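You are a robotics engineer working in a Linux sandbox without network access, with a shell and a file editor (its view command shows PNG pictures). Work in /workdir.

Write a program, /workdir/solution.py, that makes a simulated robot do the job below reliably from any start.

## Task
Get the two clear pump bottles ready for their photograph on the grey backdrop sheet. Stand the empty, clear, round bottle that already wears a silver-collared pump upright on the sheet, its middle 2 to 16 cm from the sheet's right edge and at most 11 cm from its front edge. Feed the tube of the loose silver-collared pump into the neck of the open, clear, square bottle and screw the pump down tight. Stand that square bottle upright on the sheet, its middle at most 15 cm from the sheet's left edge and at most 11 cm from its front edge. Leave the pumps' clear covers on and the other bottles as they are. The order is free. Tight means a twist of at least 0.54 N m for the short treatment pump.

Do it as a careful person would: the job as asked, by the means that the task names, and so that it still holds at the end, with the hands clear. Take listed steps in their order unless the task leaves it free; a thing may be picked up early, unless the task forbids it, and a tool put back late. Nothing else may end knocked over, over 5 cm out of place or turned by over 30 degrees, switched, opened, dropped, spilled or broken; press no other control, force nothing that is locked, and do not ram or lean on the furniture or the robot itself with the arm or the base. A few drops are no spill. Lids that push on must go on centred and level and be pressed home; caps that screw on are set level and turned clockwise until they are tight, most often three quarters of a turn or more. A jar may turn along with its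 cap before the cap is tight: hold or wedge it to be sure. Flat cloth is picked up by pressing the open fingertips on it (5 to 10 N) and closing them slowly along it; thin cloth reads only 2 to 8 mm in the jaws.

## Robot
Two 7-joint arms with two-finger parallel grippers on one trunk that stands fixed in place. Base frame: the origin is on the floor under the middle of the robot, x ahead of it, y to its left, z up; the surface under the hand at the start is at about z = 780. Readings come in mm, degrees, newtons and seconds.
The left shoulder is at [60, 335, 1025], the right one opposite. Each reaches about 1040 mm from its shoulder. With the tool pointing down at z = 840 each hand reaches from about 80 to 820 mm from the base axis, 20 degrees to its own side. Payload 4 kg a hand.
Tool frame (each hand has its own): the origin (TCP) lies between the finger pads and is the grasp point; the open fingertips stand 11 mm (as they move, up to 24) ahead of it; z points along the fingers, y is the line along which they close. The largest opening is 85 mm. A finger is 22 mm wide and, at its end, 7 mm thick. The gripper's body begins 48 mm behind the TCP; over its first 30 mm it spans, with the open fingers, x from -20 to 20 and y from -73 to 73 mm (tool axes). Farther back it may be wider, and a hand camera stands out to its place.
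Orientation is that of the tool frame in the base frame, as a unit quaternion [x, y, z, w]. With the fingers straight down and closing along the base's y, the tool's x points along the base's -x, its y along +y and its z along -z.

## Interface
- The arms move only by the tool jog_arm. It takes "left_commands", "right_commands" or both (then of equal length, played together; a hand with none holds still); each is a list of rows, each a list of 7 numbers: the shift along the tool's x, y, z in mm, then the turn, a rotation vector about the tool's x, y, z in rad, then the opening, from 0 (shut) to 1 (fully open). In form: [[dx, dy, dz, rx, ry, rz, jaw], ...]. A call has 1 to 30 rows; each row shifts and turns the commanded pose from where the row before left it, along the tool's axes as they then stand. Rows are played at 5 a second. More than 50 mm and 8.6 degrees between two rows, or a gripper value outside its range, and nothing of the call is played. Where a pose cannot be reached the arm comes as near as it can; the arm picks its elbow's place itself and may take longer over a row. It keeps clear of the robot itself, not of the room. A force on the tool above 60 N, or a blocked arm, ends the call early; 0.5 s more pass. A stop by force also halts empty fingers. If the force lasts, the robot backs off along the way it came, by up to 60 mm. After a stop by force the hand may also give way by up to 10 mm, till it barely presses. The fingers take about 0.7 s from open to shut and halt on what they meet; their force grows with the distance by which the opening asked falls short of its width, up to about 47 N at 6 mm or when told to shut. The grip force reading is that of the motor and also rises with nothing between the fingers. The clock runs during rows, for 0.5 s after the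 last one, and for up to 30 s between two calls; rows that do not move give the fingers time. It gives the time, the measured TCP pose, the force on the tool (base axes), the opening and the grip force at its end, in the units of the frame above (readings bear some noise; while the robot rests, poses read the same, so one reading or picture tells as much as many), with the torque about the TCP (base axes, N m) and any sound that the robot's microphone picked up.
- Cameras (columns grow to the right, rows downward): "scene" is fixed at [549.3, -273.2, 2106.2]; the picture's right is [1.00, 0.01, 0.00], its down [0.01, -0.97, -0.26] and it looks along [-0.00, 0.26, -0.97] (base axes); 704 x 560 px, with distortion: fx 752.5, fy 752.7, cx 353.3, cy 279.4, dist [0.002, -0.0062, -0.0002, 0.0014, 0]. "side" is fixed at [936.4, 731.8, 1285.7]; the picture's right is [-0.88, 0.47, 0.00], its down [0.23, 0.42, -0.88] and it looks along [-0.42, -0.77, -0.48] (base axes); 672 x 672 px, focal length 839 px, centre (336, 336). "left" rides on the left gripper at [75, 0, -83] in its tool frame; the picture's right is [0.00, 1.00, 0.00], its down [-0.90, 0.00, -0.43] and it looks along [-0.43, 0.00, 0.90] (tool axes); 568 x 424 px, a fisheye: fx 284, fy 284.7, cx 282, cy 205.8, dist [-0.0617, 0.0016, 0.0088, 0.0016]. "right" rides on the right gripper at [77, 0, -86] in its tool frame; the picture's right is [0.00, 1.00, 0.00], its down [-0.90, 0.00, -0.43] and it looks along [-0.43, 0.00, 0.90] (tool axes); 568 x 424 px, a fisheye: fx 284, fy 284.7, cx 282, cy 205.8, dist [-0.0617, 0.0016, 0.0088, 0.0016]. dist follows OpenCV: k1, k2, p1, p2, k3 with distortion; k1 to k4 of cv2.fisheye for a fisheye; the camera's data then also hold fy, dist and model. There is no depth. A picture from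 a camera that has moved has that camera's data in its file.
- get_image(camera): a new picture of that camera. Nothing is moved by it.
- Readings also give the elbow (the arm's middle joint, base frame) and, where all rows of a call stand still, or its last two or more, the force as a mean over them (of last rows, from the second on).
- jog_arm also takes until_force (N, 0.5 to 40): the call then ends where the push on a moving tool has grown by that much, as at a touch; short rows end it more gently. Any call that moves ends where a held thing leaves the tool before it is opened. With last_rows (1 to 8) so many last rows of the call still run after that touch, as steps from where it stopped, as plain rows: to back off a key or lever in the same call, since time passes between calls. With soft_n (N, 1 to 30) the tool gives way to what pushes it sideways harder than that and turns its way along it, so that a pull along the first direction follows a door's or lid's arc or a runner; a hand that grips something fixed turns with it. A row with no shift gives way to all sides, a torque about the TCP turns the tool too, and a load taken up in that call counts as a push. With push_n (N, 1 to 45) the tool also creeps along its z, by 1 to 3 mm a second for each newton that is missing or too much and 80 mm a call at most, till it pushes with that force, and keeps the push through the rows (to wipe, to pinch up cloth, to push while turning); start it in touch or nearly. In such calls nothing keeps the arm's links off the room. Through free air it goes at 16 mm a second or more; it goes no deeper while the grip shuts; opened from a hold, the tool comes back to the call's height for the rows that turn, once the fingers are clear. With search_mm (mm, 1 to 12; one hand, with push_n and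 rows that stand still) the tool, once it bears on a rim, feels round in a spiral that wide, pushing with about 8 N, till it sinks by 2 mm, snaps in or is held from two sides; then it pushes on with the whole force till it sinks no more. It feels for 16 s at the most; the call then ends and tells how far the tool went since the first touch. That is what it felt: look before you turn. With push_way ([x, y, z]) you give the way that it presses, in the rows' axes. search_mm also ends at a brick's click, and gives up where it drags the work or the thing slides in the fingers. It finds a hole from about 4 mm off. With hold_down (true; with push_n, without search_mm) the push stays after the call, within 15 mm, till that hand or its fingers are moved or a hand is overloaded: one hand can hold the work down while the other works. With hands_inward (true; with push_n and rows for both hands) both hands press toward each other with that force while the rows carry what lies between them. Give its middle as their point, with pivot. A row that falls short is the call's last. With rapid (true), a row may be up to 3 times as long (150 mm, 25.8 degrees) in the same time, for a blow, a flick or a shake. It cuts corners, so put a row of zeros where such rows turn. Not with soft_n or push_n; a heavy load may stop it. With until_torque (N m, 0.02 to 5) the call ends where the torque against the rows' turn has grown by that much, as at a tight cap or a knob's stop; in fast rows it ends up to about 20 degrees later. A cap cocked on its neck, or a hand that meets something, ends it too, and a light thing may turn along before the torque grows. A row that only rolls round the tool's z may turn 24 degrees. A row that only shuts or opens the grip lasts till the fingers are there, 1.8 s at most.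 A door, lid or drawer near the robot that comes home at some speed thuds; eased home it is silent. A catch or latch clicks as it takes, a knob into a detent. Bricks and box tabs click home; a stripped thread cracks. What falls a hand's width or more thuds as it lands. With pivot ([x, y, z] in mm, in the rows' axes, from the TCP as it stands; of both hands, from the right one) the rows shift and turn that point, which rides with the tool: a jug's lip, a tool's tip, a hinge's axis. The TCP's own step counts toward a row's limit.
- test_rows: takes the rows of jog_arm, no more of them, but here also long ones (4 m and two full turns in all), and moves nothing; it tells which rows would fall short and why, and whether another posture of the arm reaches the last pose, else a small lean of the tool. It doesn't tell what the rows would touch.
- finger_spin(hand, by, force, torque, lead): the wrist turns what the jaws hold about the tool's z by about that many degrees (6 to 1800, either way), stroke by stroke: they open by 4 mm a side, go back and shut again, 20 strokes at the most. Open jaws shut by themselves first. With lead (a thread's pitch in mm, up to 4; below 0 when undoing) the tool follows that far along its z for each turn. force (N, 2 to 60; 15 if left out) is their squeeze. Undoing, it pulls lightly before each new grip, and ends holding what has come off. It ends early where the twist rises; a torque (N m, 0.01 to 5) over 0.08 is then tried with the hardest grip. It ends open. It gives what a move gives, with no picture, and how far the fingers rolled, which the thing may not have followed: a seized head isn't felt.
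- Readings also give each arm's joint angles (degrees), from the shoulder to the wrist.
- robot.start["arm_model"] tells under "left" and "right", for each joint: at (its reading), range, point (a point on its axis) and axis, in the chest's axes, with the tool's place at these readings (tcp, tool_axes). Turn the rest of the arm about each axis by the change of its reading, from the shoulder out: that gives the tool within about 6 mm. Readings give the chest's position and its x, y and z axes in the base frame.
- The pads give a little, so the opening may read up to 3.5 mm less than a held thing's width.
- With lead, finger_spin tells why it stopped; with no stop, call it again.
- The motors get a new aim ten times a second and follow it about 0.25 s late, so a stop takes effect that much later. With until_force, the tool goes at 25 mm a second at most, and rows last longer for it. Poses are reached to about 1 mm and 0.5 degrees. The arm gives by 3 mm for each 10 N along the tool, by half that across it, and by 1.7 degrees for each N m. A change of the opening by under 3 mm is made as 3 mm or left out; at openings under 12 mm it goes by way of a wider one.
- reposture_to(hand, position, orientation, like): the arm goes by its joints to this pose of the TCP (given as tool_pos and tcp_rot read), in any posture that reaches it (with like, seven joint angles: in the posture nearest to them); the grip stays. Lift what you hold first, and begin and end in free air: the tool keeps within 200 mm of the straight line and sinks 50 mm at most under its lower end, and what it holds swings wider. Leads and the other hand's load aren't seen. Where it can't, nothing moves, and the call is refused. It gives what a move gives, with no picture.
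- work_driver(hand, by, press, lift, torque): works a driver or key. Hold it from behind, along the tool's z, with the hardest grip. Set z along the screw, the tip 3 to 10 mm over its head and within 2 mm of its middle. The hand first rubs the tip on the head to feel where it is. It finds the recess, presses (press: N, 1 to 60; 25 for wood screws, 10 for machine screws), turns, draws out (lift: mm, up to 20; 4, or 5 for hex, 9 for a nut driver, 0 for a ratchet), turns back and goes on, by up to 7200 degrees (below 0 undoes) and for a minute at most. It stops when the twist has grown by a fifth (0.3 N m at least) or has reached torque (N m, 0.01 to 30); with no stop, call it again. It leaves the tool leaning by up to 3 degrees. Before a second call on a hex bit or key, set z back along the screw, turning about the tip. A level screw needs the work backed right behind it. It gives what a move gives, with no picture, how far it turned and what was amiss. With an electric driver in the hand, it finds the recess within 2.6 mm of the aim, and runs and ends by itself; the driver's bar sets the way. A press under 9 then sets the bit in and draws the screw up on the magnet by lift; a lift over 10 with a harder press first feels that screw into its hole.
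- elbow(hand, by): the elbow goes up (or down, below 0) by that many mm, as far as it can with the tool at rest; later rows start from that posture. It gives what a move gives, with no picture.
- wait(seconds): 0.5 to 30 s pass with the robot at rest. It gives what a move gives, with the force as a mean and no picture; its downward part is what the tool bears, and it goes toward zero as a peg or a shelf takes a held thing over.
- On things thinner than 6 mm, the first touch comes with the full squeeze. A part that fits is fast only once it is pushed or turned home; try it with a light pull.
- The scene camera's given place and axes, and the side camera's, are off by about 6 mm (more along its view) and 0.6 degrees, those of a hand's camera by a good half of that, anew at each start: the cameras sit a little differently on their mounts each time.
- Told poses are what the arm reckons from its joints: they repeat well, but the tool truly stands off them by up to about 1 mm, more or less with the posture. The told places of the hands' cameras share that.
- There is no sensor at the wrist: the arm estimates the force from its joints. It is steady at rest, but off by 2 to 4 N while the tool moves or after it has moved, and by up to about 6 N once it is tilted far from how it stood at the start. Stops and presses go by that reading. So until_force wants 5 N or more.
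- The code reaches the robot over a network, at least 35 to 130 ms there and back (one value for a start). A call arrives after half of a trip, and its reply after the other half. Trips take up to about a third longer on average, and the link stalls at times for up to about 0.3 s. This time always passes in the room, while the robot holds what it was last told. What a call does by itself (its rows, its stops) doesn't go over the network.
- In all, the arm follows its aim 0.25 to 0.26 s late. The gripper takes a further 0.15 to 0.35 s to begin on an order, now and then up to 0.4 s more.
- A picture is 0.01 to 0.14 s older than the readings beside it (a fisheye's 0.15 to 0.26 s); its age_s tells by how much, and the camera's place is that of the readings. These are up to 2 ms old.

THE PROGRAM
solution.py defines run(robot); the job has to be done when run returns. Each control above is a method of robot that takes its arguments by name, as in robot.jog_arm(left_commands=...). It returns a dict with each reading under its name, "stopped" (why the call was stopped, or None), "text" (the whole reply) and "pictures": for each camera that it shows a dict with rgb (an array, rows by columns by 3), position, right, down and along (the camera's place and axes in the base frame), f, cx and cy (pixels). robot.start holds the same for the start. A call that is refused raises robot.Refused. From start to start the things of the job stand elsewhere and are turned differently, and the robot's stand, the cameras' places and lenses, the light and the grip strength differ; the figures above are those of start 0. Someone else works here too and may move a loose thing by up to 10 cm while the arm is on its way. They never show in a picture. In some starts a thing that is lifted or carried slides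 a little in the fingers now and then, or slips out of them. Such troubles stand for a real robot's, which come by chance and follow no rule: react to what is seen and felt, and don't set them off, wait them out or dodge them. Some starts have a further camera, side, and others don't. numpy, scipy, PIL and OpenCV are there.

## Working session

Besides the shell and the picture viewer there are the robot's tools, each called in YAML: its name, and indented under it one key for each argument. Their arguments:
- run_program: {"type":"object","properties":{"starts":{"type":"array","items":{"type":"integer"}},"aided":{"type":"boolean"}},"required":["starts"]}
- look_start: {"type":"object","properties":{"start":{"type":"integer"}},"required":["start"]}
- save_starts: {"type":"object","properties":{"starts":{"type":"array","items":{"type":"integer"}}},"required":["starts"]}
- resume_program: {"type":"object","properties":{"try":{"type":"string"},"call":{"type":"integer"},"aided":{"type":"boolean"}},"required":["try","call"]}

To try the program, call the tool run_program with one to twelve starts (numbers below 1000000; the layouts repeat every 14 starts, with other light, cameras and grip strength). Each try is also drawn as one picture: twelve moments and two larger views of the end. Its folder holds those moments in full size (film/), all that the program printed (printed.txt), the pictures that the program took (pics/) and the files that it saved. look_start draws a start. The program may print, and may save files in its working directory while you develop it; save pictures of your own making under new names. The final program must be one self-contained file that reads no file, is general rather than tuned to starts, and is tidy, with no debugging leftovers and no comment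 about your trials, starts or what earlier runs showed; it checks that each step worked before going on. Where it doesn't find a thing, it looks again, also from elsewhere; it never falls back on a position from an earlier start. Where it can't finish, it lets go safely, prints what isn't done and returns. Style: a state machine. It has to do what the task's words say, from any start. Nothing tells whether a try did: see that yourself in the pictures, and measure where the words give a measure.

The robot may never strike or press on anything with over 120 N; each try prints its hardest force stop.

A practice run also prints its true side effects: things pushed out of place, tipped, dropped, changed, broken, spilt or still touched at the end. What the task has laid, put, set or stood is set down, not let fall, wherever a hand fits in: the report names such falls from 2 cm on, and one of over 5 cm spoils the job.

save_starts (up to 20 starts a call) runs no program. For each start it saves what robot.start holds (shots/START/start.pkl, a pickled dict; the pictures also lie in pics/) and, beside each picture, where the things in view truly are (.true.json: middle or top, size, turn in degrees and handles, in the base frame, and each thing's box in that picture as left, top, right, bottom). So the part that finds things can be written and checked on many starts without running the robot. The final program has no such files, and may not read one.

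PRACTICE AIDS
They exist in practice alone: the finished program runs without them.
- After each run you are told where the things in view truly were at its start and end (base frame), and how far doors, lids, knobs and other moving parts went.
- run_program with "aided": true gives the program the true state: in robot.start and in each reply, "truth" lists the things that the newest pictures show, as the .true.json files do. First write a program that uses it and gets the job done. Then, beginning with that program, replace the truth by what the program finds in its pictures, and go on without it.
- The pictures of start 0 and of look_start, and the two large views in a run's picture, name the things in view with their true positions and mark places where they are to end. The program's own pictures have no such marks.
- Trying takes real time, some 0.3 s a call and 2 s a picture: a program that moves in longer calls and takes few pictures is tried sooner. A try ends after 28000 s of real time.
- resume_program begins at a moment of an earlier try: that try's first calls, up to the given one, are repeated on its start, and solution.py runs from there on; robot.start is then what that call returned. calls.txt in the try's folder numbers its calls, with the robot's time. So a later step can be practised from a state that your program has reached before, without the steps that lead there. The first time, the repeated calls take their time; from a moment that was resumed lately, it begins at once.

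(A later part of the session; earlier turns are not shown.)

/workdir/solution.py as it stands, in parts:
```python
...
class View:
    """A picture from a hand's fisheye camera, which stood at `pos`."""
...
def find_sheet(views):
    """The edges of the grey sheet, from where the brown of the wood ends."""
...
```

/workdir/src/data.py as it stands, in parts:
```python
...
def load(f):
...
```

View /workdir/runs/022_start854570/film.png

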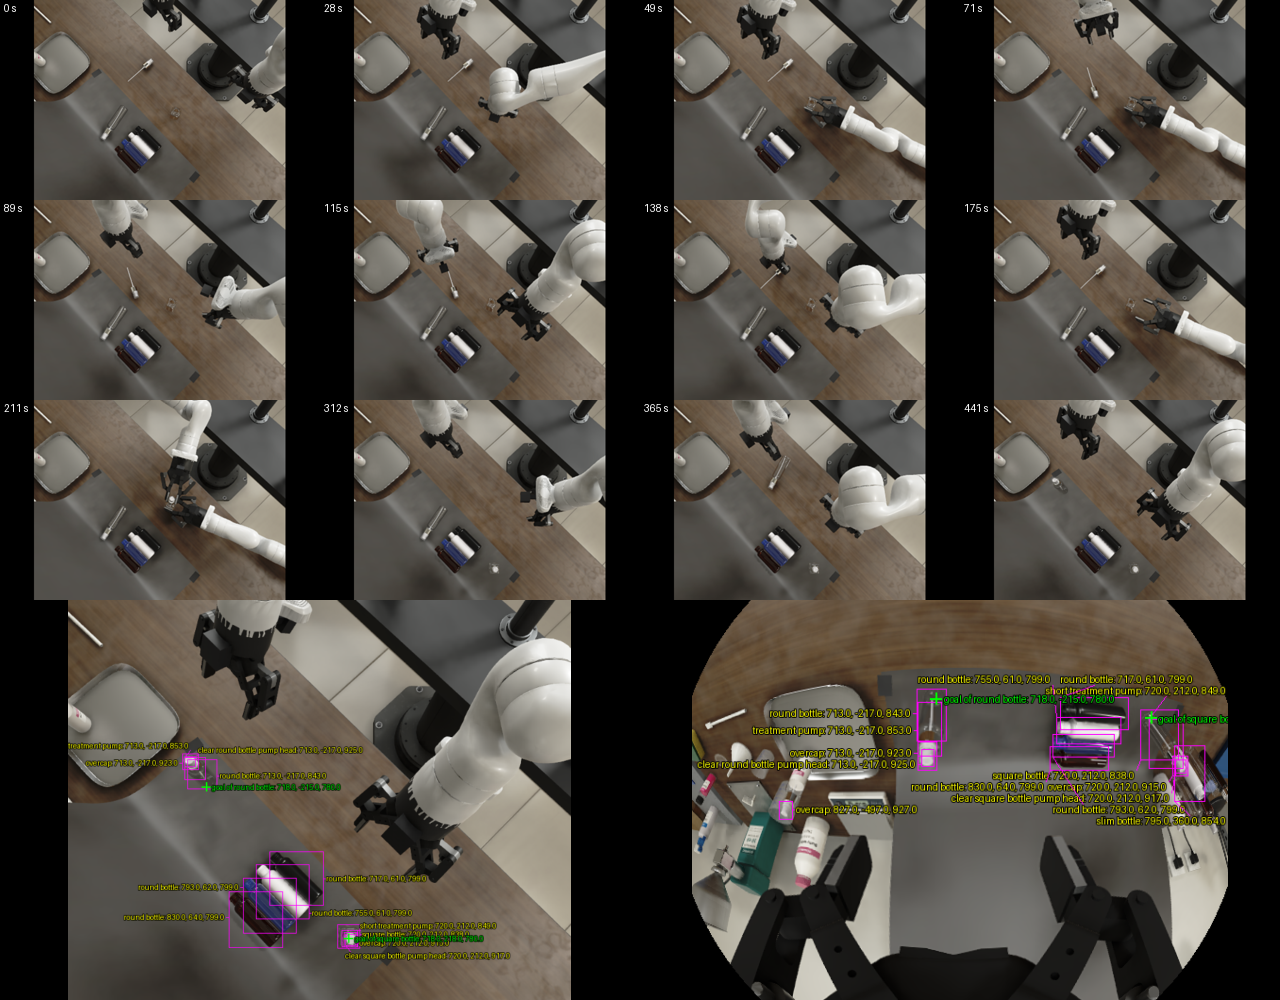

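run_program:
  starts: [698824,187251,457662,24195,397843,749105,513000,334260,714767,293019,132134,254775]

```text
start 698824: the program ran to its end; ended at 308 s after 158 calls; force stops 0; side effects: none; picture: runs/023_start698824/film.png
truly, at the start (base frame, mm): round bottle middle [758.0, -34.0, 799.0], turned 103.0 degrees; backdrop's right end top [718.0, -165.0, 780.0], turned -90.0 degrees; square bottle middle [567.0, 110.0, 838.0], turned 72.0 degrees; backdrop's left end top [718.0, 268.0, 780.0], turned -90.0 degrees; overcap middle [487.0, -104.0, 793.0], turned -90.0 degrees; clear square bottle pump head middle [485.0, -104.0, 793.0], slid to -0.0 (shut 0.0, open 5.0); short treatment pump middle [553.0, -104.0, 793.0], turned -90.0 degrees; round bottle middle [717.0, 111.0, 799.0], turned 2.0 degrees; round bottle middle [755.0, 111.0, 799.0], turned 2.0 degrees; round bottle middle [793.0, 112.0, 799.0], turned 1.0 degrees; slim bottle middle [795.0, 410.0, 854.0], turned -90.0 degrees; round bottle middle [830.0, 114.0, 799.0], turned -179.0 degrees; slim bottle middle [785.0, 475.0, 854.0], turned -90.0 degrees; overcap middle [790.0, 545.0, 946.0], turned -90.0 degrees; brown slim bottle pump head middle [790.0, 545.0, 948.0], slid to -0.0 (shut 0.0, open 5.0)
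truly, at the end (base frame, mm): round bottle middle [716.0, -161.0, 843.0], turned 56.0 degrees; backdrop's right end top [718.0, -165.0, 780.0], turned -90.0 degrees; square bottle middle [716.0, 267.0, 838.0], turned 45.0 degrees; backdrop's left end top [718.0, 268.0, 780.0], turned -90.0 degrees; overcap middle [716.0, -161.0, 923.0], turned 56.0 degrees; clear round bottle pump head middle [716.0, -161.0, 925.0], slid to -0.0 (shut 0.0, open 5.0); treatment pump middle [716.0, -161.0, 853.0], turned 56.0 degrees; overcap middle [716.0, 267.0, 915.0], turned -46.0 degrees; clear square bottle pump head middle [716.0, 267.0, 917.0], slid to -0.0 (shut 0.0, open 5.0); short treatment pump middle [716.0, 267.0, 849.0], turned -46.0 degrees; round bottle middle [717.0, 111.0, 799.0], turned 2.0 degrees; round bottle middle [755.0, 111.0, 799.0], turned 2.0 degrees; round bottle middle [793.0, 112.0, 799.0], turned 1.0 degrees; round bottle middle [830.0, 114.0, 799.0], turned -179.0 degrees; overcap middle [827.0, -447.0, 927.0], turned -90.0 degrees; clear lotion sample bottle pump head middle [827.0, -447.0, 929.0], slid to -0.0 (shut 0.0, open 5.0)
truly, parts that move: clear square bottle pump head slides from 0 (shut) to 5 (open) mm: -0 at the start, -0 to -0 on the way, -0 at the end; brown slim bottle pump head slides from 0 (shut) to 5 (open) mm: -0 at the start, -0 to -0 on the way, -0 at the end; clear lotion sample bottle pump head slides from 0 (shut) to 5 (open) mm: -0 at the start, -0 to -0 on the way, -0 at the end; clear round bottle pump head slides from 0 (shut) to 5 (open) mm: -0 at the start, -0 to -0 on the way, -0 at the end
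Both bottles stand ready on the sheet.

start 187251: the program ran to its end; ended at 313 s after 158 calls; force stops 0; side effects: none; picture: runs/023_start187251/film.png
truly, at the start (base frame, mm): round bottle middle [758.0, -84.0, 799.0], turned 103.0 degrees; backdrop's right end top [718.0, -215.0, 780.0], turned -90.0 degrees; square bottle middle [573.0, 49.0, 838.0], turned 141.0 degrees; backdrop's left end top [718.0, 218.0, 780.0], turned -90.0 degrees; overcap middle [487.0, -171.0, 794.0], turned -89.0 degrees; clear square bottle pump head middle [485.0, -171.0, 794.0], slid to -0.0 (shut 0.0, open 5.0); short treatment pump middle [553.0, -171.0, 794.0], turned -89.0 degrees; round bottle middle [717.0, 61.0, 799.0], turned 2.0 degrees; round bottle middle [755.0, 61.0, 799.0], turned 2.0 degrees
truly, at the end (base frame, mm): round bottle middle [718.0, -212.0, 843.0], turned 56.0 degrees; backdrop's right end top [718.0, -215.0, 780.0], turned -90.0 degrees; square bottle middle [715.0, 220.0, 839.0], turned 135.0 degrees; backdrop's left end top [718.0, 218.0, 780.0], turned -90.0 degrees; overcap middle [718.0, -212.0, 923.0], turned 56.0 degrees; clear round bottle pump head middle [718.0, -211.0, 925.0], slid to -0.0 (shut 0.0, open 5.0); treatment pump middle [718.0, -212.0, 853.0], turned 56.0 degrees; overcap middle [715.0, 220.0, 915.0], turned -114.0 degrees; clear square bottle pump head middle [715.0, 220.0, 917.0], slid to -0.0 (shut 0.0, open 5.0); short treatment pump middle [715.0, 220.0, 849.0], turned -114.0 degrees; round bottle middle [717.0, 61.0, 799.0], turned 2.0 degrees; round bottle middle [755.0, 61.0, 799.0], turned 2.0 degrees; round bottle middle [793.0, 62.0, 799.0], turned 1.0 degrees; round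 bottle middle [830.0, 64.0, 799.0], turned -179.0 degrees; slim bottle middle [795.0, 360.0, 854.0], turned -90.0 degrees; overcap middle [827.0, -497.0, 927.0], turned -90.0 degrees
truly, parts that move: clear square bottle pump head slides from 0 (shut) to 5 (open) mm: -0 at the start, -0 to -0 on the way, -0 at the end; clear round bottle pump head slides from 0 (shut) to 5 (open) mm: -0 at the start, -0 to -0 on the way, -0 at the end; clear lotion sample bottle pump head slides from 0 (shut) to 5 (open) mm: -0 at the start, -0 to -0 on the way, -0 at the end
Both bottles stand ready on the sheet.

start 457662: the program ran to its end; ended at 307 s after 158 calls; force stops 0; side effects: none; picture: runs/023_start457662/film.png
truly, at the start (base frame, mm): round bottle middle [758.0, -84.0, 799.0], turned 103.0 degrees; backdrop's right end top [718.0, -215.0, 780.0], turned -90.0 degrees; square bottle middle [550.0, 62.0, 838.0], turned 9.0 degrees; backdrop's left end top [718.0, 218.0, 780.0], turned -90.0 degrees; overcap middle [487.0, -154.0, 793.0], turned -90.0 degrees; clear square bottle pump head middle [485.0, -154.0, 793.0], slid to -0.0 (shut 0.0, open 5.0); short treatment pump middle [553.0, -154.0, 793.0], turned -90.0 degrees; round bottle middle [717.0, 61.0, 799.0], turned 2.0 degrees
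truly, at the end (base frame, mm): round bottle middle [715.0, -212.0, 843.0], turned 57.0 degrees; backdrop's right end top [718.0, -215.0, 780.0], turned -90.0 degrees; square bottle middle [713.0, 219.0, 838.0], turned 46.0 degrees; backdrop's left end top [718.0, 218.0, 780.0], turned -90.0 degrees; overcap middle [715.0, -212.0, 923.0], turned 57.0 degrees; clear round bottle pump head middle [715.0, -212.0, 925.0], slid to -0.0 (shut 0.0, open 5.0); overcap middle [713.0, 219.0, 915.0], turned -46.0 degrees; clear square bottle pump head middle [713.0, 219.0, 917.0], slid to -0.0 (shut 0.0, open 5.0); treatment pump middle [715.0, -212.0, 853.0], turned 57.0 degrees; short treatment pump middle [713.0, 219.0, 849.0], turned -46.0 degrees; round bottle middle [717.0, 61.0, 799.0], turned 2.0 degrees; round bottle middle [755.0, 61.0, 799.0], turned 2.0 degrees; round bottle middle [793.0, 62.0, 799.0], turned 1.0 degrees; round bottle middle [830.0, 64.0, 799.0], turned -179.0 degrees; slim bottle middle [795.0, 360.0, 854.0], turned -90.0 degrees; overcap middle [827.0, -497.0, 927.0], turned -90.0 degrees
truly, parts that move: clear square bottle pump head slides from 0 (shut) to 5 (open) mm: -0 at the start, -0 to -0 on the way, -0 at the end; clear round bottle pump head slides from 0 (shut) to 5 (open) mm: -0 at the start, -0 to -0 on the way, -0 at the end; clear lotion sample bottle pump head slides from 0 (shut) to 5 (open) mm: -0 at the start, -0 to -0 on the way, -0 at the end
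Both bottles stand ready on the sheet.

start 24195: the program ran to its end; ended at 306 s after 159 calls; force stops 0; side effects: none; picture: runs/023_start24195/film.png
truly, at the start (base frame, mm): round bottle middle [808.0, -134.0, 799.0], turned 103.0 degrees; backdrop's right end top [768.0, -265.0, 780.0], turned -90.0 degrees; square bottle middle [611.0, 15.0, 838.0], turned 99.0 degrees; backdrop's left end top [768.0, 168.0, 780.0], turned -90.0 degrees; overcap middle [537.0, -204.0, 793.0], turned -90.0 degrees; clear square bottle pump head middle [535.0, -204.0, 793.0], slid to -0.0 (shut 0.0, open 5.0); short treatment pump middle [603.0, -204.0, 793.0], turned -90.0 degrees
truly, at the end (base frame, mm): round bottle middle [767.0, -263.0, 843.0], turned 57.0 degrees; backdrop's right end top [768.0, -265.0, 780.0], turned -90.0 degrees; square bottle middle [767.0, 164.0, 838.0], turned 134.0 degrees; backdrop's left end top [768.0, 168.0, 780.0], turned -90.0 degrees; overcap middle [767.0, 164.0, 915.0], turned -44.0 degrees; clear square bottle pump head middle [767.0, 164.0, 917.0], slid to -0.0 (shut 0.0, open 5.0); overcap middle [767.0, -263.0, 923.0], turned 57.0 degrees; clear round bottle pump head middle [767.0, -263.0, 925.0], slid to -0.0 (shut 0.0, open 5.0); short treatment pump middle [767.0, 164.0, 849.0], turned -44.0 degrees; treatment pump middle [767.0, -263.0, 853.0], turned 57.0 degrees; round bottle middle [767.0, 11.0, 799.0], turned 2.0 degrees; round bottle middle [805.0, 11.0, 799.0], turned 2.0 degrees; slim bottle middle [845.0, 310.0, 854.0], turned -90.0 degrees; round bottle middle [843.0, 12.0, 799.0], turned 1.0 degrees; overcap middle [840.0, 445.0, 946.0], turned -90.0 degrees; brown slim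 bottle pump head middle [840.0, 445.0, 948.0], slid to -0.0 (shut 0.0, open 5.0)
truly, parts that move: clear square bottle pump head slides from 0 (shut) to 5 (open) mm: -0 at the start, -0 to -0 on the way, -0 at the end; brown slim bottle pump head slides from 0 (shut) to 5 (open) mm: -0 at the start, -0 to -0 on the way, -0 at the end; clear round bottle pump head slides from 0 (shut) to 5 (open) mm: -0 at the start, -0 to -0 on the way, -0 at the end; clear lotion sample bottle pump head slides from 0 (shut) to 5 (open) mm: -0 at the start, -0 to -0 on the way, -0 at the end
Both bottles stand ready on the sheet.

start 397843: the program ran to its end; ended at 325 s after 159 calls; force stops 0; side effects: none; picture: runs/023_start397843/film.png
truly, at the start (base frame, mm): round bottle middle [758.0, -134.0, 799.0], turned 103.0 degrees; backdrop's right end top [718.0, -265.0, 780.0], turned -90.0 degrees; square bottle middle [575.0, -12.0, 838.0], turned -114.0 degrees; backdrop's left end top [718.0, 168.0, 780.0], turned -90.0 degrees; clear square bottle pump head middle [485.0, -204.0, 793.0], slid to -0.0 (shut 0.0, open 5.0); overcap middle [487.0, -204.0, 793.0], turned -90.0 degrees; short treatment pump middle [553.0, -204.0, 793.0], turned -90.0 degrees; round bottle middle [717.0, 11.0, 799.0], turned 2.0 degrees; treatment pump middle [768.0, -131.0, 799.0], turned 103.0 degrees; round bottle middle [755.0, 11.0, 799.0], turned 2.0 degrees; clear round bottle pump head middle [839.0, -115.0, 799.0], slid to -0.0 (shut 0.0, open 5.0); overcap middle [837.0, -116.0, 799.0], turned 103.0 degrees
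truly, at the end (base frame, mm): round bottle middle [714.0, -267.0, 843.0], turned 56.0 degrees; backdrop's right end top [718.0, -265.0, 780.0], turned -90.0 degrees; square bottle middle [717.0, 168.0, 838.0], turned -135.0 degrees; backdrop's left end top [718.0, 168.0, 780.0], turned -90.0 degrees; overcap middle [717.0, 168.0, 915.0], turned -45.0 degrees; clear square bottle pump head middle [717.0, 168.0, 917.0], slid to -0.0 (shut 0.0, open 5.0); overcap middle [714.0, -267.0, 923.0], turned 56.0 degrees; clear round bottle pump head middle [714.0, -267.0, 925.0], slid to -0.0 (shut 0.0, open 5.0); short treatment pump middle [717.0, 168.0, 849.0], turned -45.0 degrees; treatment pump middle [714.0, -267.0, 853.0], turned 56.0 degrees; round bottle middle [717.0, 11.0, 799.0], turned 2.0 degrees; round bottle middle [755.0, 11.0, 799.0], turned 2.0 degrees; slim bottle middle [795.0, 310.0, 854.0], turned -90.0 degrees; round bottle middle [793.0, 12.0, 799.0], turned 1.0 degrees; overcap middle [790.0, 445.0, 946.0], turned -90.0 degrees; brown slim bottle pump head middle [790.0, 445.0, 948.0], slid to -0.0 (shut 0.0, open 5.0)
truly, parts that move: clear square bottle pump head slides from 0 (shut) to 5 (open) mm: -0 at the start, -0 to -0 on the way, -0 at the end; clear round bottle pump head slides from 0 (shut) to 5 (open) mm: -0 at the start, -0 to -0 on the way, -0 at the end; brown slim bottle pump head slides from 0 (shut) to 5 (open) mm: -0 at the start, -0 to -0 on the way, -0 at the end; clear lotion sample bottle pump head slides from 0 (shut) to 5 (open) mm: -0 at the start, -0 to -0 on the way, -0 at the end
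Both bottles stand ready on the sheet.

start 749105: the program ran to its end; ended at 319 s after 158 calls; force stops 0; side effects: none; picture: runs/023_start749105/film.png
truly, at the start (base frame, mm): round bottle middle [758.0, -84.0, 799.0], turned 103.0 degrees; backdrop's right end top [718.0, -215.0, 780.0], turned -90.0 degrees; square bottle middle [569.0, 60.0, 838.0], turned -134.0 degrees; backdrop's left end top [718.0, 218.0, 780.0], turned -90.0 degrees; overcap middle [487.0, -167.0, 794.0], turned -90.0 degrees; clear square bottle pump head middle [485.0, -167.0, 794.0], slid to -0.0 (shut 0.0, open 5.0); short treatment pump middle [553.0, -167.0, 794.0], turned -90.0 degrees
truly, at the end (base frame, mm): round bottle middle [714.0, -220.0, 843.0], turned 56.0 degrees; backdrop's right end top [718.0, -215.0, 780.0], turned -90.0 degrees; square bottle middle [719.0, 217.0, 838.0], turned -135.0 degrees; backdrop's left end top [718.0, 218.0, 780.0], turned -90.0 degrees; overcap middle [714.0, -220.0, 923.0], turned 56.0 degrees; clear round bottle pump head middle [714.0, -220.0, 925.0], slid to -0.0 (shut 0.0, open 5.0); overcap middle [719.0, 217.0, 915.0], turned -106.0 degrees; clear square bottle pump head middle [719.0, 217.0, 917.0], slid to -0.0 (shut 0.0, open 5.0); treatment pump middle [714.0, -220.0, 853.0], turned 56.0 degrees; short treatment pump middle [719.0, 217.0, 849.0], turned -106.0 degrees; round bottle middle [717.0, 61.0, 799.0], turned 2.0 degrees; round bottle middle [755.0, 61.0, 799.0], turned 2.0 degrees; round bottle middle [793.0, 62.0, 799.0], turned 1.0 degrees; round bottle middle [830.0, 64.0, 799.0], turned -179.0 degrees; slim bottle middle [795.0, 360.0, 854.0], turned -90.0 degrees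; slim bottle middle [785.0, 425.0, 854.0], turned -90.0 degrees
truly, parts that move: clear square bottle pump head slides from 0 (shut) to 5 (open) mm: -0 at the start, -0 to -0 on the way, -0 at the end; clear round bottle pump head slides from 0 (shut) to 5 (open) mm: -0 at the start, -0 to -0 on the way, -0 at the end; clear lotion sample bottle pump head slides from 0 (shut) to 5 (open) mm: -0 at the start, -0 to -0 on the way, -0 at the end
Both bottles stand ready on the sheet.

start 513000: the program ran to its end; ended at 309 s after 158 calls; force stops 0; side effects: none; picture: runs/023_start513000/film.png
truly, at the start (base frame, mm): round bottle middle [708.0, -134.0, 799.0], turned 103.0 degrees; backdrop's right end top [668.0, -265.0, 780.0], turned -90.0 degrees; square bottle middle [514.0, 7.0, 838.0], turned 20.0 degrees; backdrop's left end top [668.0, 168.0, 780.0], turned -90.0 degrees; short treatment pump middle [503.0, -221.0, 794.0], turned -89.0 degrees; clear square bottle pump head middle [435.0, -221.0, 794.0], slid to -0.0 (shut 0.0, open 5.0); overcap middle [437.0, -221.0, 794.0], turned -89.0 degrees; round bottle middle [667.0, 11.0, 799.0], turned 2.0 degrees; round bottle middle [705.0, 11.0, 799.0], turned 2.0 degrees; round bottle middle [743.0, 12.0, 799.0], turned 1.0 degrees; slim bottle middle [745.0, 310.0, 854.0], turned -90.0 degrees; overcap middle [777.0, -547.0, 927.0], turned -90.0 degrees; clear lotion sample bottle pump head middle [777.0, -547.0, 929.0], slid to -0.0 (shut 0.0, open 5.0); round bottle middle [780.0, 14.0, 799.0], turned -179.0 degrees; treatment pump middle [718.0, -131.0, 799.0], turned 103.0 degrees
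truly, at the end (base frame, mm): round bottle middle [668.0, -264.0, 843.0], turned 56.0 degrees; backdrop's right end top [668.0, -265.0, 780.0], turned -90.0 degrees; square bottle middle [666.0, 169.0, 838.0], turned 45.0 degrees; backdrop's left end top [668.0, 168.0, 780.0], turned -90.0 degrees; overcap middle [666.0, 169.0, 915.0], turned -119.0 degrees; clear square bottle pump head middle [666.0, 169.0, 917.0], slid to -0.0 (shut 0.0, open 5.0); overcap middle [668.0, -264.0, 923.0], turned 56.0 degrees; clear round bottle pump head middle [668.0, -264.0, 925.0], slid to -0.0 (shut 0.0, open 5.0); short treatment pump middle [666.0, 169.0, 849.0], turned -119.0 degrees; treatment pump middle [668.0, -264.0, 853.0], turned 56.0 degrees; round bottle middle [667.0, 11.0, 799.0], turned 2.0 degrees; slim bottle middle [745.0, 310.0, 854.0], turned -90.0 degrees; round bottle middle [705.0, 11.0, 799.0], turned 2.0 degrees; round bottle middle [743.0, 12.0, 799.0], turned 1.0 degrees; overcap middle [740.0, 445.0, 946.0], turned -90.0 degrees; brown slim bottle pump head middle [740.0, 445.0, 948.0], slid to -0.0 (shut 0.0, open 5.0)
truly, parts that move: clear square bottle pump head slides from 0 (shut) to 5 (open) mm: -0 at the start, -0 to -0 on the way, -0 at the end; clear lotion sample bottle pump head slides from 0 (shut) to 5 (open) mm: -0 at the start, -0 to -0 on the way, -0 at the end; brown slim bottle pump head slides from 0 (shut) to 5 (open) mm: -0 at the start, -0 to -0 on the way, -0 at the end; clear round bottle pump head slides from 0 (shut) to 5 (open) mm: -0 at the start, -0 to -0 on the way, -0 at the end
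Both bottles stand ready on the sheet.

start 334260: the program ran to its end; ended at 315 s after 158 calls; force stops 0; side effects: none; picture: runs/023_start334260/film.png
truly, at the start (base frame, mm): round bottle middle [758.0, -84.0, 799.0], turned 103.0 degrees; backdrop's right end top [718.0, -215.0, 780.0], turned -90.0 degrees; square bottle middle [571.0, 68.0, 838.0], turned 26.0 degrees; backdrop's left end top [718.0, 218.0, 780.0], turned -90.0 degrees; clear square bottle pump head middle [485.0, -171.0, 794.0], slid to -0.0 (shut 0.0, open 5.0); overcap middle [487.0, -171.0, 794.0], turned -89.0 degrees; short treatment pump middle [553.0, -171.0, 794.0], turned -89.0 degrees; treatment pump middle [768.0, -81.0, 799.0], turned 103.0 degrees; drip tray middle [775.0, -445.0, 791.0], turned -90.0 degrees; round bottle middle [717.0, 61.0, 799.0], turned 2.0 degrees; overcap middle [827.0, -497.0, 927.0], turned -90.0 degrees; clear lotion sample bottle pump head middle [827.0, -497.0, 929.0], slid to -0.0 (shut 0.0, open 5.0); clear round bottle pump head middle [839.0, -65.0, 799.0], slid to -0.0 (shut 0.0, open 5.0); overcap middle [837.0, -66.0, 799.0], turned 103.0 degrees; treatment pump middle [827.0, -497.0, 857.0], turned -90.0 degrees
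truly, at the end (base frame, mm): round bottle middle [716.0, -212.0, 843.0], turned 56.0 degrees; backdrop's right end top [718.0, -215.0, 780.0], turned -90.0 degrees; square bottle middle [717.0, 215.0, 838.0], turned 45.0 degrees; backdrop's left end top [718.0, 218.0, 780.0], turned -90.0 degrees; overcap middle [716.0, -212.0, 923.0], turned 56.0 degrees; clear round bottle pump head middle [716.0, -211.0, 925.0], slid to -0.0 (shut 0.0, open 5.0); overcap middle [717.0, 215.0, 915.0], turned -114.0 degrees; clear square bottle pump head middle [717.0, 215.0, 917.0], slid to -0.0 (shut 0.0, open 5.0); treatment pump middle [716.0, -212.0, 853.0], turned 56.0 degrees; short treatment pump middle [717.0, 215.0, 849.0], turned -114.0 degrees; round bottle middle [717.0, 61.0, 799.0], turned 2.0 degrees; round bottle middle [755.0, 61.0, 799.0], turned 2.0 degrees; round bottle middle [793.0, 62.0, 799.0], turned 1.0 degrees; slim bottle middle [795.0, 360.0, 854.0], turned -90.0 degrees; round bottle middle [830.0, 64.0, 799.0], turned -179.0 degrees; slim bottle middle [785.0, 425.0, 854.0], turned -90.0 degrees
truly, parts that move: clear square bottle pump head slides from 0 (shut) to 5 (open) mm: -0 at the start, -0 to -0 on the way, -0 at the end; clear lotion sample bottle pump head slides from 0 (shut) to 5 (open) mm: -0 at the start, -0 to -0 on the way, -0 at the end; clear round bottle pump head slides from 0 (shut) to 5 (open) mm: -0 at the start, -0 to -0 on the way, -0 at the end
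Both bottles stand ready on the sheet.

start 714767: the program ran to its end; ended at 310 s after 162 calls; force stops 0; side effects: none; picture: runs/023_start714767/film.png
truly, at the start (base frame, mm): round bottle middle [758.0, -84.0, 799.0], turned 103.0 degrees; backdrop's right end top [718.0, -215.0, 780.0], turned -90.0 degrees; square bottle middle [577.0, 70.0, 838.0], turned -90.0 degrees; backdrop's left end top [718.0, 218.0, 780.0], turned -90.0 degrees; short treatment pump middle [553.0, -171.0, 794.0], turned -89.0 degrees; clear square bottle pump head middle [485.0, -171.0, 794.0], slid to -0.0 (shut 0.0, open 5.0); overcap middle [487.0, -171.0, 794.0], turned -89.0 degrees; round bottle middle [717.0, 61.0, 799.0], turned 2.0 degrees; round bottle middle [755.0, 61.0, 799.0], turned 2.0 degrees; treatment pump middle [768.0, -81.0, 799.0], turned 103.0 degrees; clear round bottle pump head middle [839.0, -65.0, 799.0], slid to -0.0 (shut 0.0, open 5.0); overcap middle [837.0, -66.0, 799.0], turned 103.0 degrees; round bottle middle [793.0, 62.0, 799.0], turned 1.0 degrees; drip tray middle [775.0, -445.0, 791.0], turned -90.0 degrees
truly, at the end (base frame, mm): round bottle middle [718.0, -214.0, 843.0], turned 56.0 degrees; backdrop's right end top [718.0, -215.0, 780.0], turned -90.0 degrees; square bottle middle [717.0, 218.0, 838.0], turned -44.0 degrees; backdrop's left end top [718.0, 218.0, 780.0], turned -90.0 degrees; overcap middle [718.0, -214.0, 923.0], turned 56.0 degrees; clear round bottle pump head middle [718.0, -214.0, 925.0], slid to -0.0 (shut 0.0, open 5.0); overcap middle [717.0, 218.0, 915.0], turned -117.0 degrees; clear square bottle pump head middle [717.0, 219.0, 917.0], slid to -0.0 (shut 0.0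, open 5.0); treatment pump middle [718.0, -214.0, 853.0], turned 56.0 degrees; short treatment pump middle [717.0, 218.0, 849.0], turned -117.0 degrees; round bottle middle [717.0, 61.0, 799.0], turned 2.0 degrees; round bottle middle [755.0, 61.0, 799.0], turned 2.0 degrees; round bottle middle [793.0, 62.0, 799.0], turned 1.0 degrees; round bottle middle [830.0, 64.0, 799.0], turned -179.0 degrees; slim bottle middle [795.0, 360.0, 854.0], turned -90.0 degrees; slim bottle middle [785.0, 425.0, 854.0], turned -90.0 degrees
truly, parts that move: clear square bottle pump head slides from 0 (shut) to 5 (open) mm: -0 at the start, -0 to -0 on the way, -0 at the end; clear round bottle pump head slides from 0 (shut) to 5 (open) mm: -0 at the start, -0 to -0 on the way, -0 at the end; clear lotion sample bottle pump head slides from 0 (shut) to 5 (open) mm: -0 at the start, -0 to -0 on the way, -0 at the end
Both bottles stand ready on the sheet.

start 293019: the program ran to its end; ended at 316 s after 158 calls; force stops 0; side effects: none; picture: runs/023_start293019/film.png
truly, at the start (base frame, mm): round bottle middle [758.0, -84.0, 799.0], turned 103.0 degrees; backdrop's right end top [718.0, -215.0, 780.0], turned -90.0 degrees; square bottle middle [540.0, 39.0, 838.0], turned 141.0 degrees; backdrop's left end top [718.0, 218.0, 780.0], turned -90.0 degrees; overcap middle [487.0, -154.0, 793.0], turned -90.0 degrees; clear square bottle pump head middle [485.0, -154.0, 793.0], slid to -0.0 (shut 0.0, open 5.0); short treatment pump middle [553.0, -154.0, 793.0], turned -90.0 degrees; round bottle middle [717.0, 61.0, 799.0], turned 2.0 degrees; round bottle middle [755.0, 61.0, 799.0], turned 2.0 degrees; round bottle middle [793.0, 62.0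, 799.0], turned 1.0 degrees; overcap middle [827.0, -497.0, 927.0], turned -90.0 degrees; clear lotion sample bottle pump head middle [827.0, -497.0, 929.0], slid to -0.0 (shut 0.0, open 5.0); drip tray middle [775.0, -445.0, 791.0], turned -90.0 degrees
truly, at the end (base frame, mm): round bottle middle [715.0, -215.0, 843.0], turned 56.0 degrees; backdrop's right end top [718.0, -215.0, 780.0], turned -90.0 degrees; square bottle middle [717.0, 218.0, 838.0], turned 135.0 degrees; backdrop's left end top [718.0, 218.0, 780.0], turned -90.0 degrees; overcap middle [715.0, -215.0, 923.0], turned 56.0 degrees; clear round bottle pump head middle [715.0, -215.0, 925.0], slid to -0.0 (shut 0.0, open 5.0); overcap middle [717.0, 218.0, 915.0], turned -44.0 degrees; clear square bottle pump head middle [717.0, 218.0, 917.0], slid to -0.0 (shut 0.0, open 5.0); treatment pump middle [715.0, -215.0, 853.0], turned 56.0 degrees; short treatment pump middle [717.0, 218.0, 849.0], turned -44.0 degrees; round bottle middle [717.0, 61.0, 799.0], turned 2.0 degrees; round bottle middle [755.0, 61.0, 799.0], turned 2.0 degrees; round bottle middle [793.0, 62.0, 799.0], turned 1.0 degrees; round bottle middle [830.0, 64.0, 799.0], turned -179.0 degrees; slim bottle middle [795.0, 360.0, 854.0], turned -90.0 degrees; overcap middle [827.0, -497.0, 927.0], turned -90.0 degrees
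truly, parts that move: clear square bottle pump head slides from 0 (shut) to 5 (open) mm: -0 at the start, -0 to -0 on the way, -0 at the end; clear lotion sample bottle pump head slides from 0 (shut) to 5 (open) mm: -0 at the start, -0 to -0 on the way, -0 at the end; clear round bottle pump head slides from 0 (shut) to 5 (open) mm: -0 at the start, -0 to -0 on the way, -0 at the end
Both bottles stand ready on the sheet.

start 132134: the program ran to its end; ended at 315 s after 158 calls; force stops 0; side effects: none; picture: runs/023_start132134/film.png
truly, at the start (base frame, mm): round bottle middle [758.0, -83.0, 799.0], turned 103.0 degrees; backdrop's right end top [718.0, -215.0, 780.0], turned -90.0 degrees; square bottle middle [550.0, 62.0, 838.0], turned 9.0 degrees; backdrop's left end top [718.0, 218.0, 780.0], turned -90.0 degrees; overcap middle [487.0, -171.0, 794.0], turned -89.0 degrees; clear square bottle pump head middle [485.0, -171.0, 794.0], slid to -0.0 (shut 0.0, open 5.0); round bottle middle [717.0, 61.0, 799.0], turned 2.0 degrees; short treatment pump middle [553.0, -171.0, 794.0], turned -89.0 degrees; round bottle middle [755.0, 61.0, 799.0], turned 2.0 degrees; slim bottle middle [795.0, 360.0, 854.0], turned -90.0 degrees; round bottle middle [793.0, 62.0, 799.0], turned 1.0 degrees; slim bottle middle [785.0, 425.0, 854.0], turned -90.0 degrees; round bottle middle [830.0, 64.0, 799.0], turned -179.0 degrees; overcap middle [790.0, 495.0, 946.0], turned -90.0 degrees; brown slim bottle pump head middle [790.0, 495.0, 948.0], slid to -0.0 (shut 0.0, open 5.0); medium treatment pump middle [790.0, 495.0, 864.0], turned -90.0 degrees
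truly, at the end (base frame, mm): round bottle middle [718.0, -212.0, 843.0], turned 56.0 degrees; backdrop's right end top [718.0, -215.0, 780.0], turned -90.0 degrees; square bottle middle [718.0, 221.0, 838.0], turned 45.0 degrees; backdrop's left end top [718.0, 218.0, 780.0], turned -90.0 degrees; overcap middle [718.0, -212.0, 923.0], turned 56.0 degrees; clear round bottle pump head middle [718.0, -212.0, 925.0], slid to -0.0 (shut 0.0, open 5.0); overcap middle [718.0, 221.0, 915.0], turned -114.0 degrees; clear square bottle pump head middle [718.0, 221.0, 917.0], slid to -0.0 (shut 0.0, open 5.0); treatment pump middle [718.0, -212.0, 853.0], turned 56.0 degrees; short treatment pump middle [718.0, 221.0, 849.0], turned -114.0 degrees; round bottle middle [717.0, 61.0, 799.0], turned 2.0 degrees; round bottle middle [755.0, 61.0, 799.0], turned 2.0 degrees; round bottle middle [793.0, 62.0, 799.0], turned 1.0 degrees; slim bottle middle [795.0, 360.0, 854.0], turned -90.0 degrees; round bottle middle [830.0, 64.0, 799.0], turned -179.0 degrees; slim bottle middle [785.0, 425.0, 854.0], turned -90.0 degrees
truly, parts that move: clear square bottle pump head slides from 0 (shut) to 5 (open) mm: -0 at the start, -0 to -0 on the way, -0 at the end; brown slim bottle pump head slides from 0 (shut) to 5 (open) mm: -0 at the start, -0 to -0 on the way, -0 at the end; clear round bottle pump head slides from 0 (shut) to 5 (open) mm: -0 at the start, -0 to -0 on the way, -0 at the end; clear lotion sample bottle pump head slides from 0 (shut) to 5 (open) mm: -0 at the start, -0 to -0 on the way, -0 at the end
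Both bottles stand ready on the sheet.

start 254775: the program ran to its end; ended at 320 s after 159 calls; force stops 0; side effects: none; picture: runs/023_start254775/film.png
truly, at the start (base frame, mm): round bottle middle [808.0, -134.0, 799.0], turned 103.0 degrees; backdrop's right end top [768.0, -265.0, 780.0], turned -90.0 degrees; square bottle middle [611.0, 15.0, 838.0], turned 99.0 degrees; backdrop's left end top [768.0, 168.0, 780.0], turned -90.0 degrees; overcap middle [537.0, -221.0, 794.0], turned -89.0 degrees; clear square bottle pump head middle [535.0, -221.0, 794.0], slid to -0.0 (shut 0.0, open 5.0); short treatment pump middle [603.0, -221.0, 794.0], turned -89.0 degrees; slim bottle middle [845.0, 310.0, 854.0], turned -90.0 degrees; round bottle middle [767.0, 11.0, 799.0], turned 2.0 degrees; overcap middle [840.0, 445.0, 946.0], turned -90.0 degrees; brown slim bottle pump head middle [840.0, 445.0, 948.0], slid to -0.0 (shut 0.0, open 5.0); slim bottle middle [835.0, 375.0, 854.0], turned -90.0 degrees; medium treatment pump middle [840.0, 445.0, 864.0], turned -90.0 degrees; round bottle middle [805.0, 11.0, 799.0], turned 2.0 degrees
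truly, at the end (base frame, mm): round bottle middle [768.0, -266.0, 843.0], turned 56.0 degrees; backdrop's right end top [768.0, -265.0, 780.0], turned -90.0 degrees; square bottle middle [766.0, 171.0, 839.0], turned 135.0 degrees; backdrop's left end top [768.0, 168.0, 780.0], turned -90.0 degrees; overcap middle [766.0, 171.0, 915.0], turned -106.0 degrees; clear square bottle pump head middle [766.0, 171.0, 917.0], slid to -0.0 (shut 0.0, open 5.0); overcap middle [768.0, -266.0, 923.0], turned 56.0 degrees; clear round bottle pump head middle [767.0, -266.0, 925.0], slid to -0.0 (shut 0.0, open 5.0); short treatment pump middle [766.0, 171.0, 849.0], turned -106.0 degrees; treatment pump middle [768.0, -266.0, 853.0], turned 56.0 degrees; round bottle middle [767.0, 11.0, 799.0], turned 2.0 degrees; round bottle middle [805.0, 11.0, 799.0], turned 2.0 degrees; slim bottle middle [845.0, 310.0, 854.0], turned -90.0 degrees; round bottle middle [843.0, 12.0, 799.0], turned 1.0 degrees; overcap middle [840.0, 445.0, 946.0], turned -90.0 degrees; brown slim bottle pump head middle [840.0, 445.0, 948.0], slid to -0.0 (shut 0.0, open 5.0)
truly, parts that move: clear square bottle pump head slides from 0 (shut) to 5 (open) mm: -0 at the start, -0 to -0 on the way, -0 at the end; brown slim bottle pump head slides from 0 (shut) to 5 (open) mm: -0 at the start, -0 to -0 on the way, -0 at the end; clear round bottle pump head slides from 0 (shut) to 5 (open) mm: -0 at the start, -0 to -0 on the way, -0 at the end; clear lotion sample bottle pump head slides from 0 (shut) to 5 (open) mm: -0 at the start, -0 to -0 on the way, -0 at the end
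Both bottles stand ready on the sheet.
```

```bash
cd /workdir; md5sum solution.py runs/02[23]_*/solution.py | cut -c1-32 | sort | uniq -c; cat runs/02[23]_*/printed.txt | sort | uniq -c
cat > /tmp/fin.py <<'EOF'
import sys,json,glob; sys.path.insert(0,'/workdir')
from solution import *
from PIL import Image
# true end places, copied from the run reports: (round x, y, square x, y)
END={468878:(767,-213,767,216),658048:(760,-274,762,168),972770:(665,-270,667,170),53363:(718,-213,720,216),854570:(713,-217,720,212),457153:(716,-214,718,218),95297:(710,-222,715,215),287955:(767,-266,766,165),207876:(768,-215,766,219),682380:(768,-261,767,167),860882:(668,-262,667,166),452601:(717,-214,716,219),
698824:(716,-161,716,267),187251:(718,-212,715,220),457662:(715,-212,713,219),24195:(767,-263,767,164),397843:(714,-267,717,168),749105:(714,-220,719,217),513000:(668,-264,666,169),334260:(716,-212,717,215),714767:(718,-214,717,218),293019:(715,-215,717,218),132134:(718,-212,718,221),254775:(768,-266,766,171)}
R=[]
for s,(rx,ry,sx,sy) in END.items():
    V=[]
    for f in sorted(glob.glob(f'/workdir/runs/02[23]_start{s}/pics/*t.json'))[-4:]:
        d=json.load(open(f)); d['rgb']=np.array(Image.open(f[:-4]+'png').convert('RGB')); V.append(View(d,d['position']))
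    sh=find_sheet(V); R.append((ry-sh.right,rx-sh.front,sh.left-sy,sx-sh.front))
R=np.array(R)
for n,c in zip(('round from right (20-160)','round from front (<=110)','square from left (<=150)','square from front (<=110)'),R.T): print(n,c.min(),c.max())
EOF
python3 /tmp/fin.py
```

```text
     25 c27ef85c54aae2485016bcf3cc121690
     24 Both bottles stand ready on the sheet.
      1 fetch_pump: the loose pump slipped out of the right hand
round from right (20-160) 78.0 93.0
round from front (<=110) 51.0 60.0
square from left (<=150) 74.0 88.0
square from front (<=110) 53.0 61.0
```

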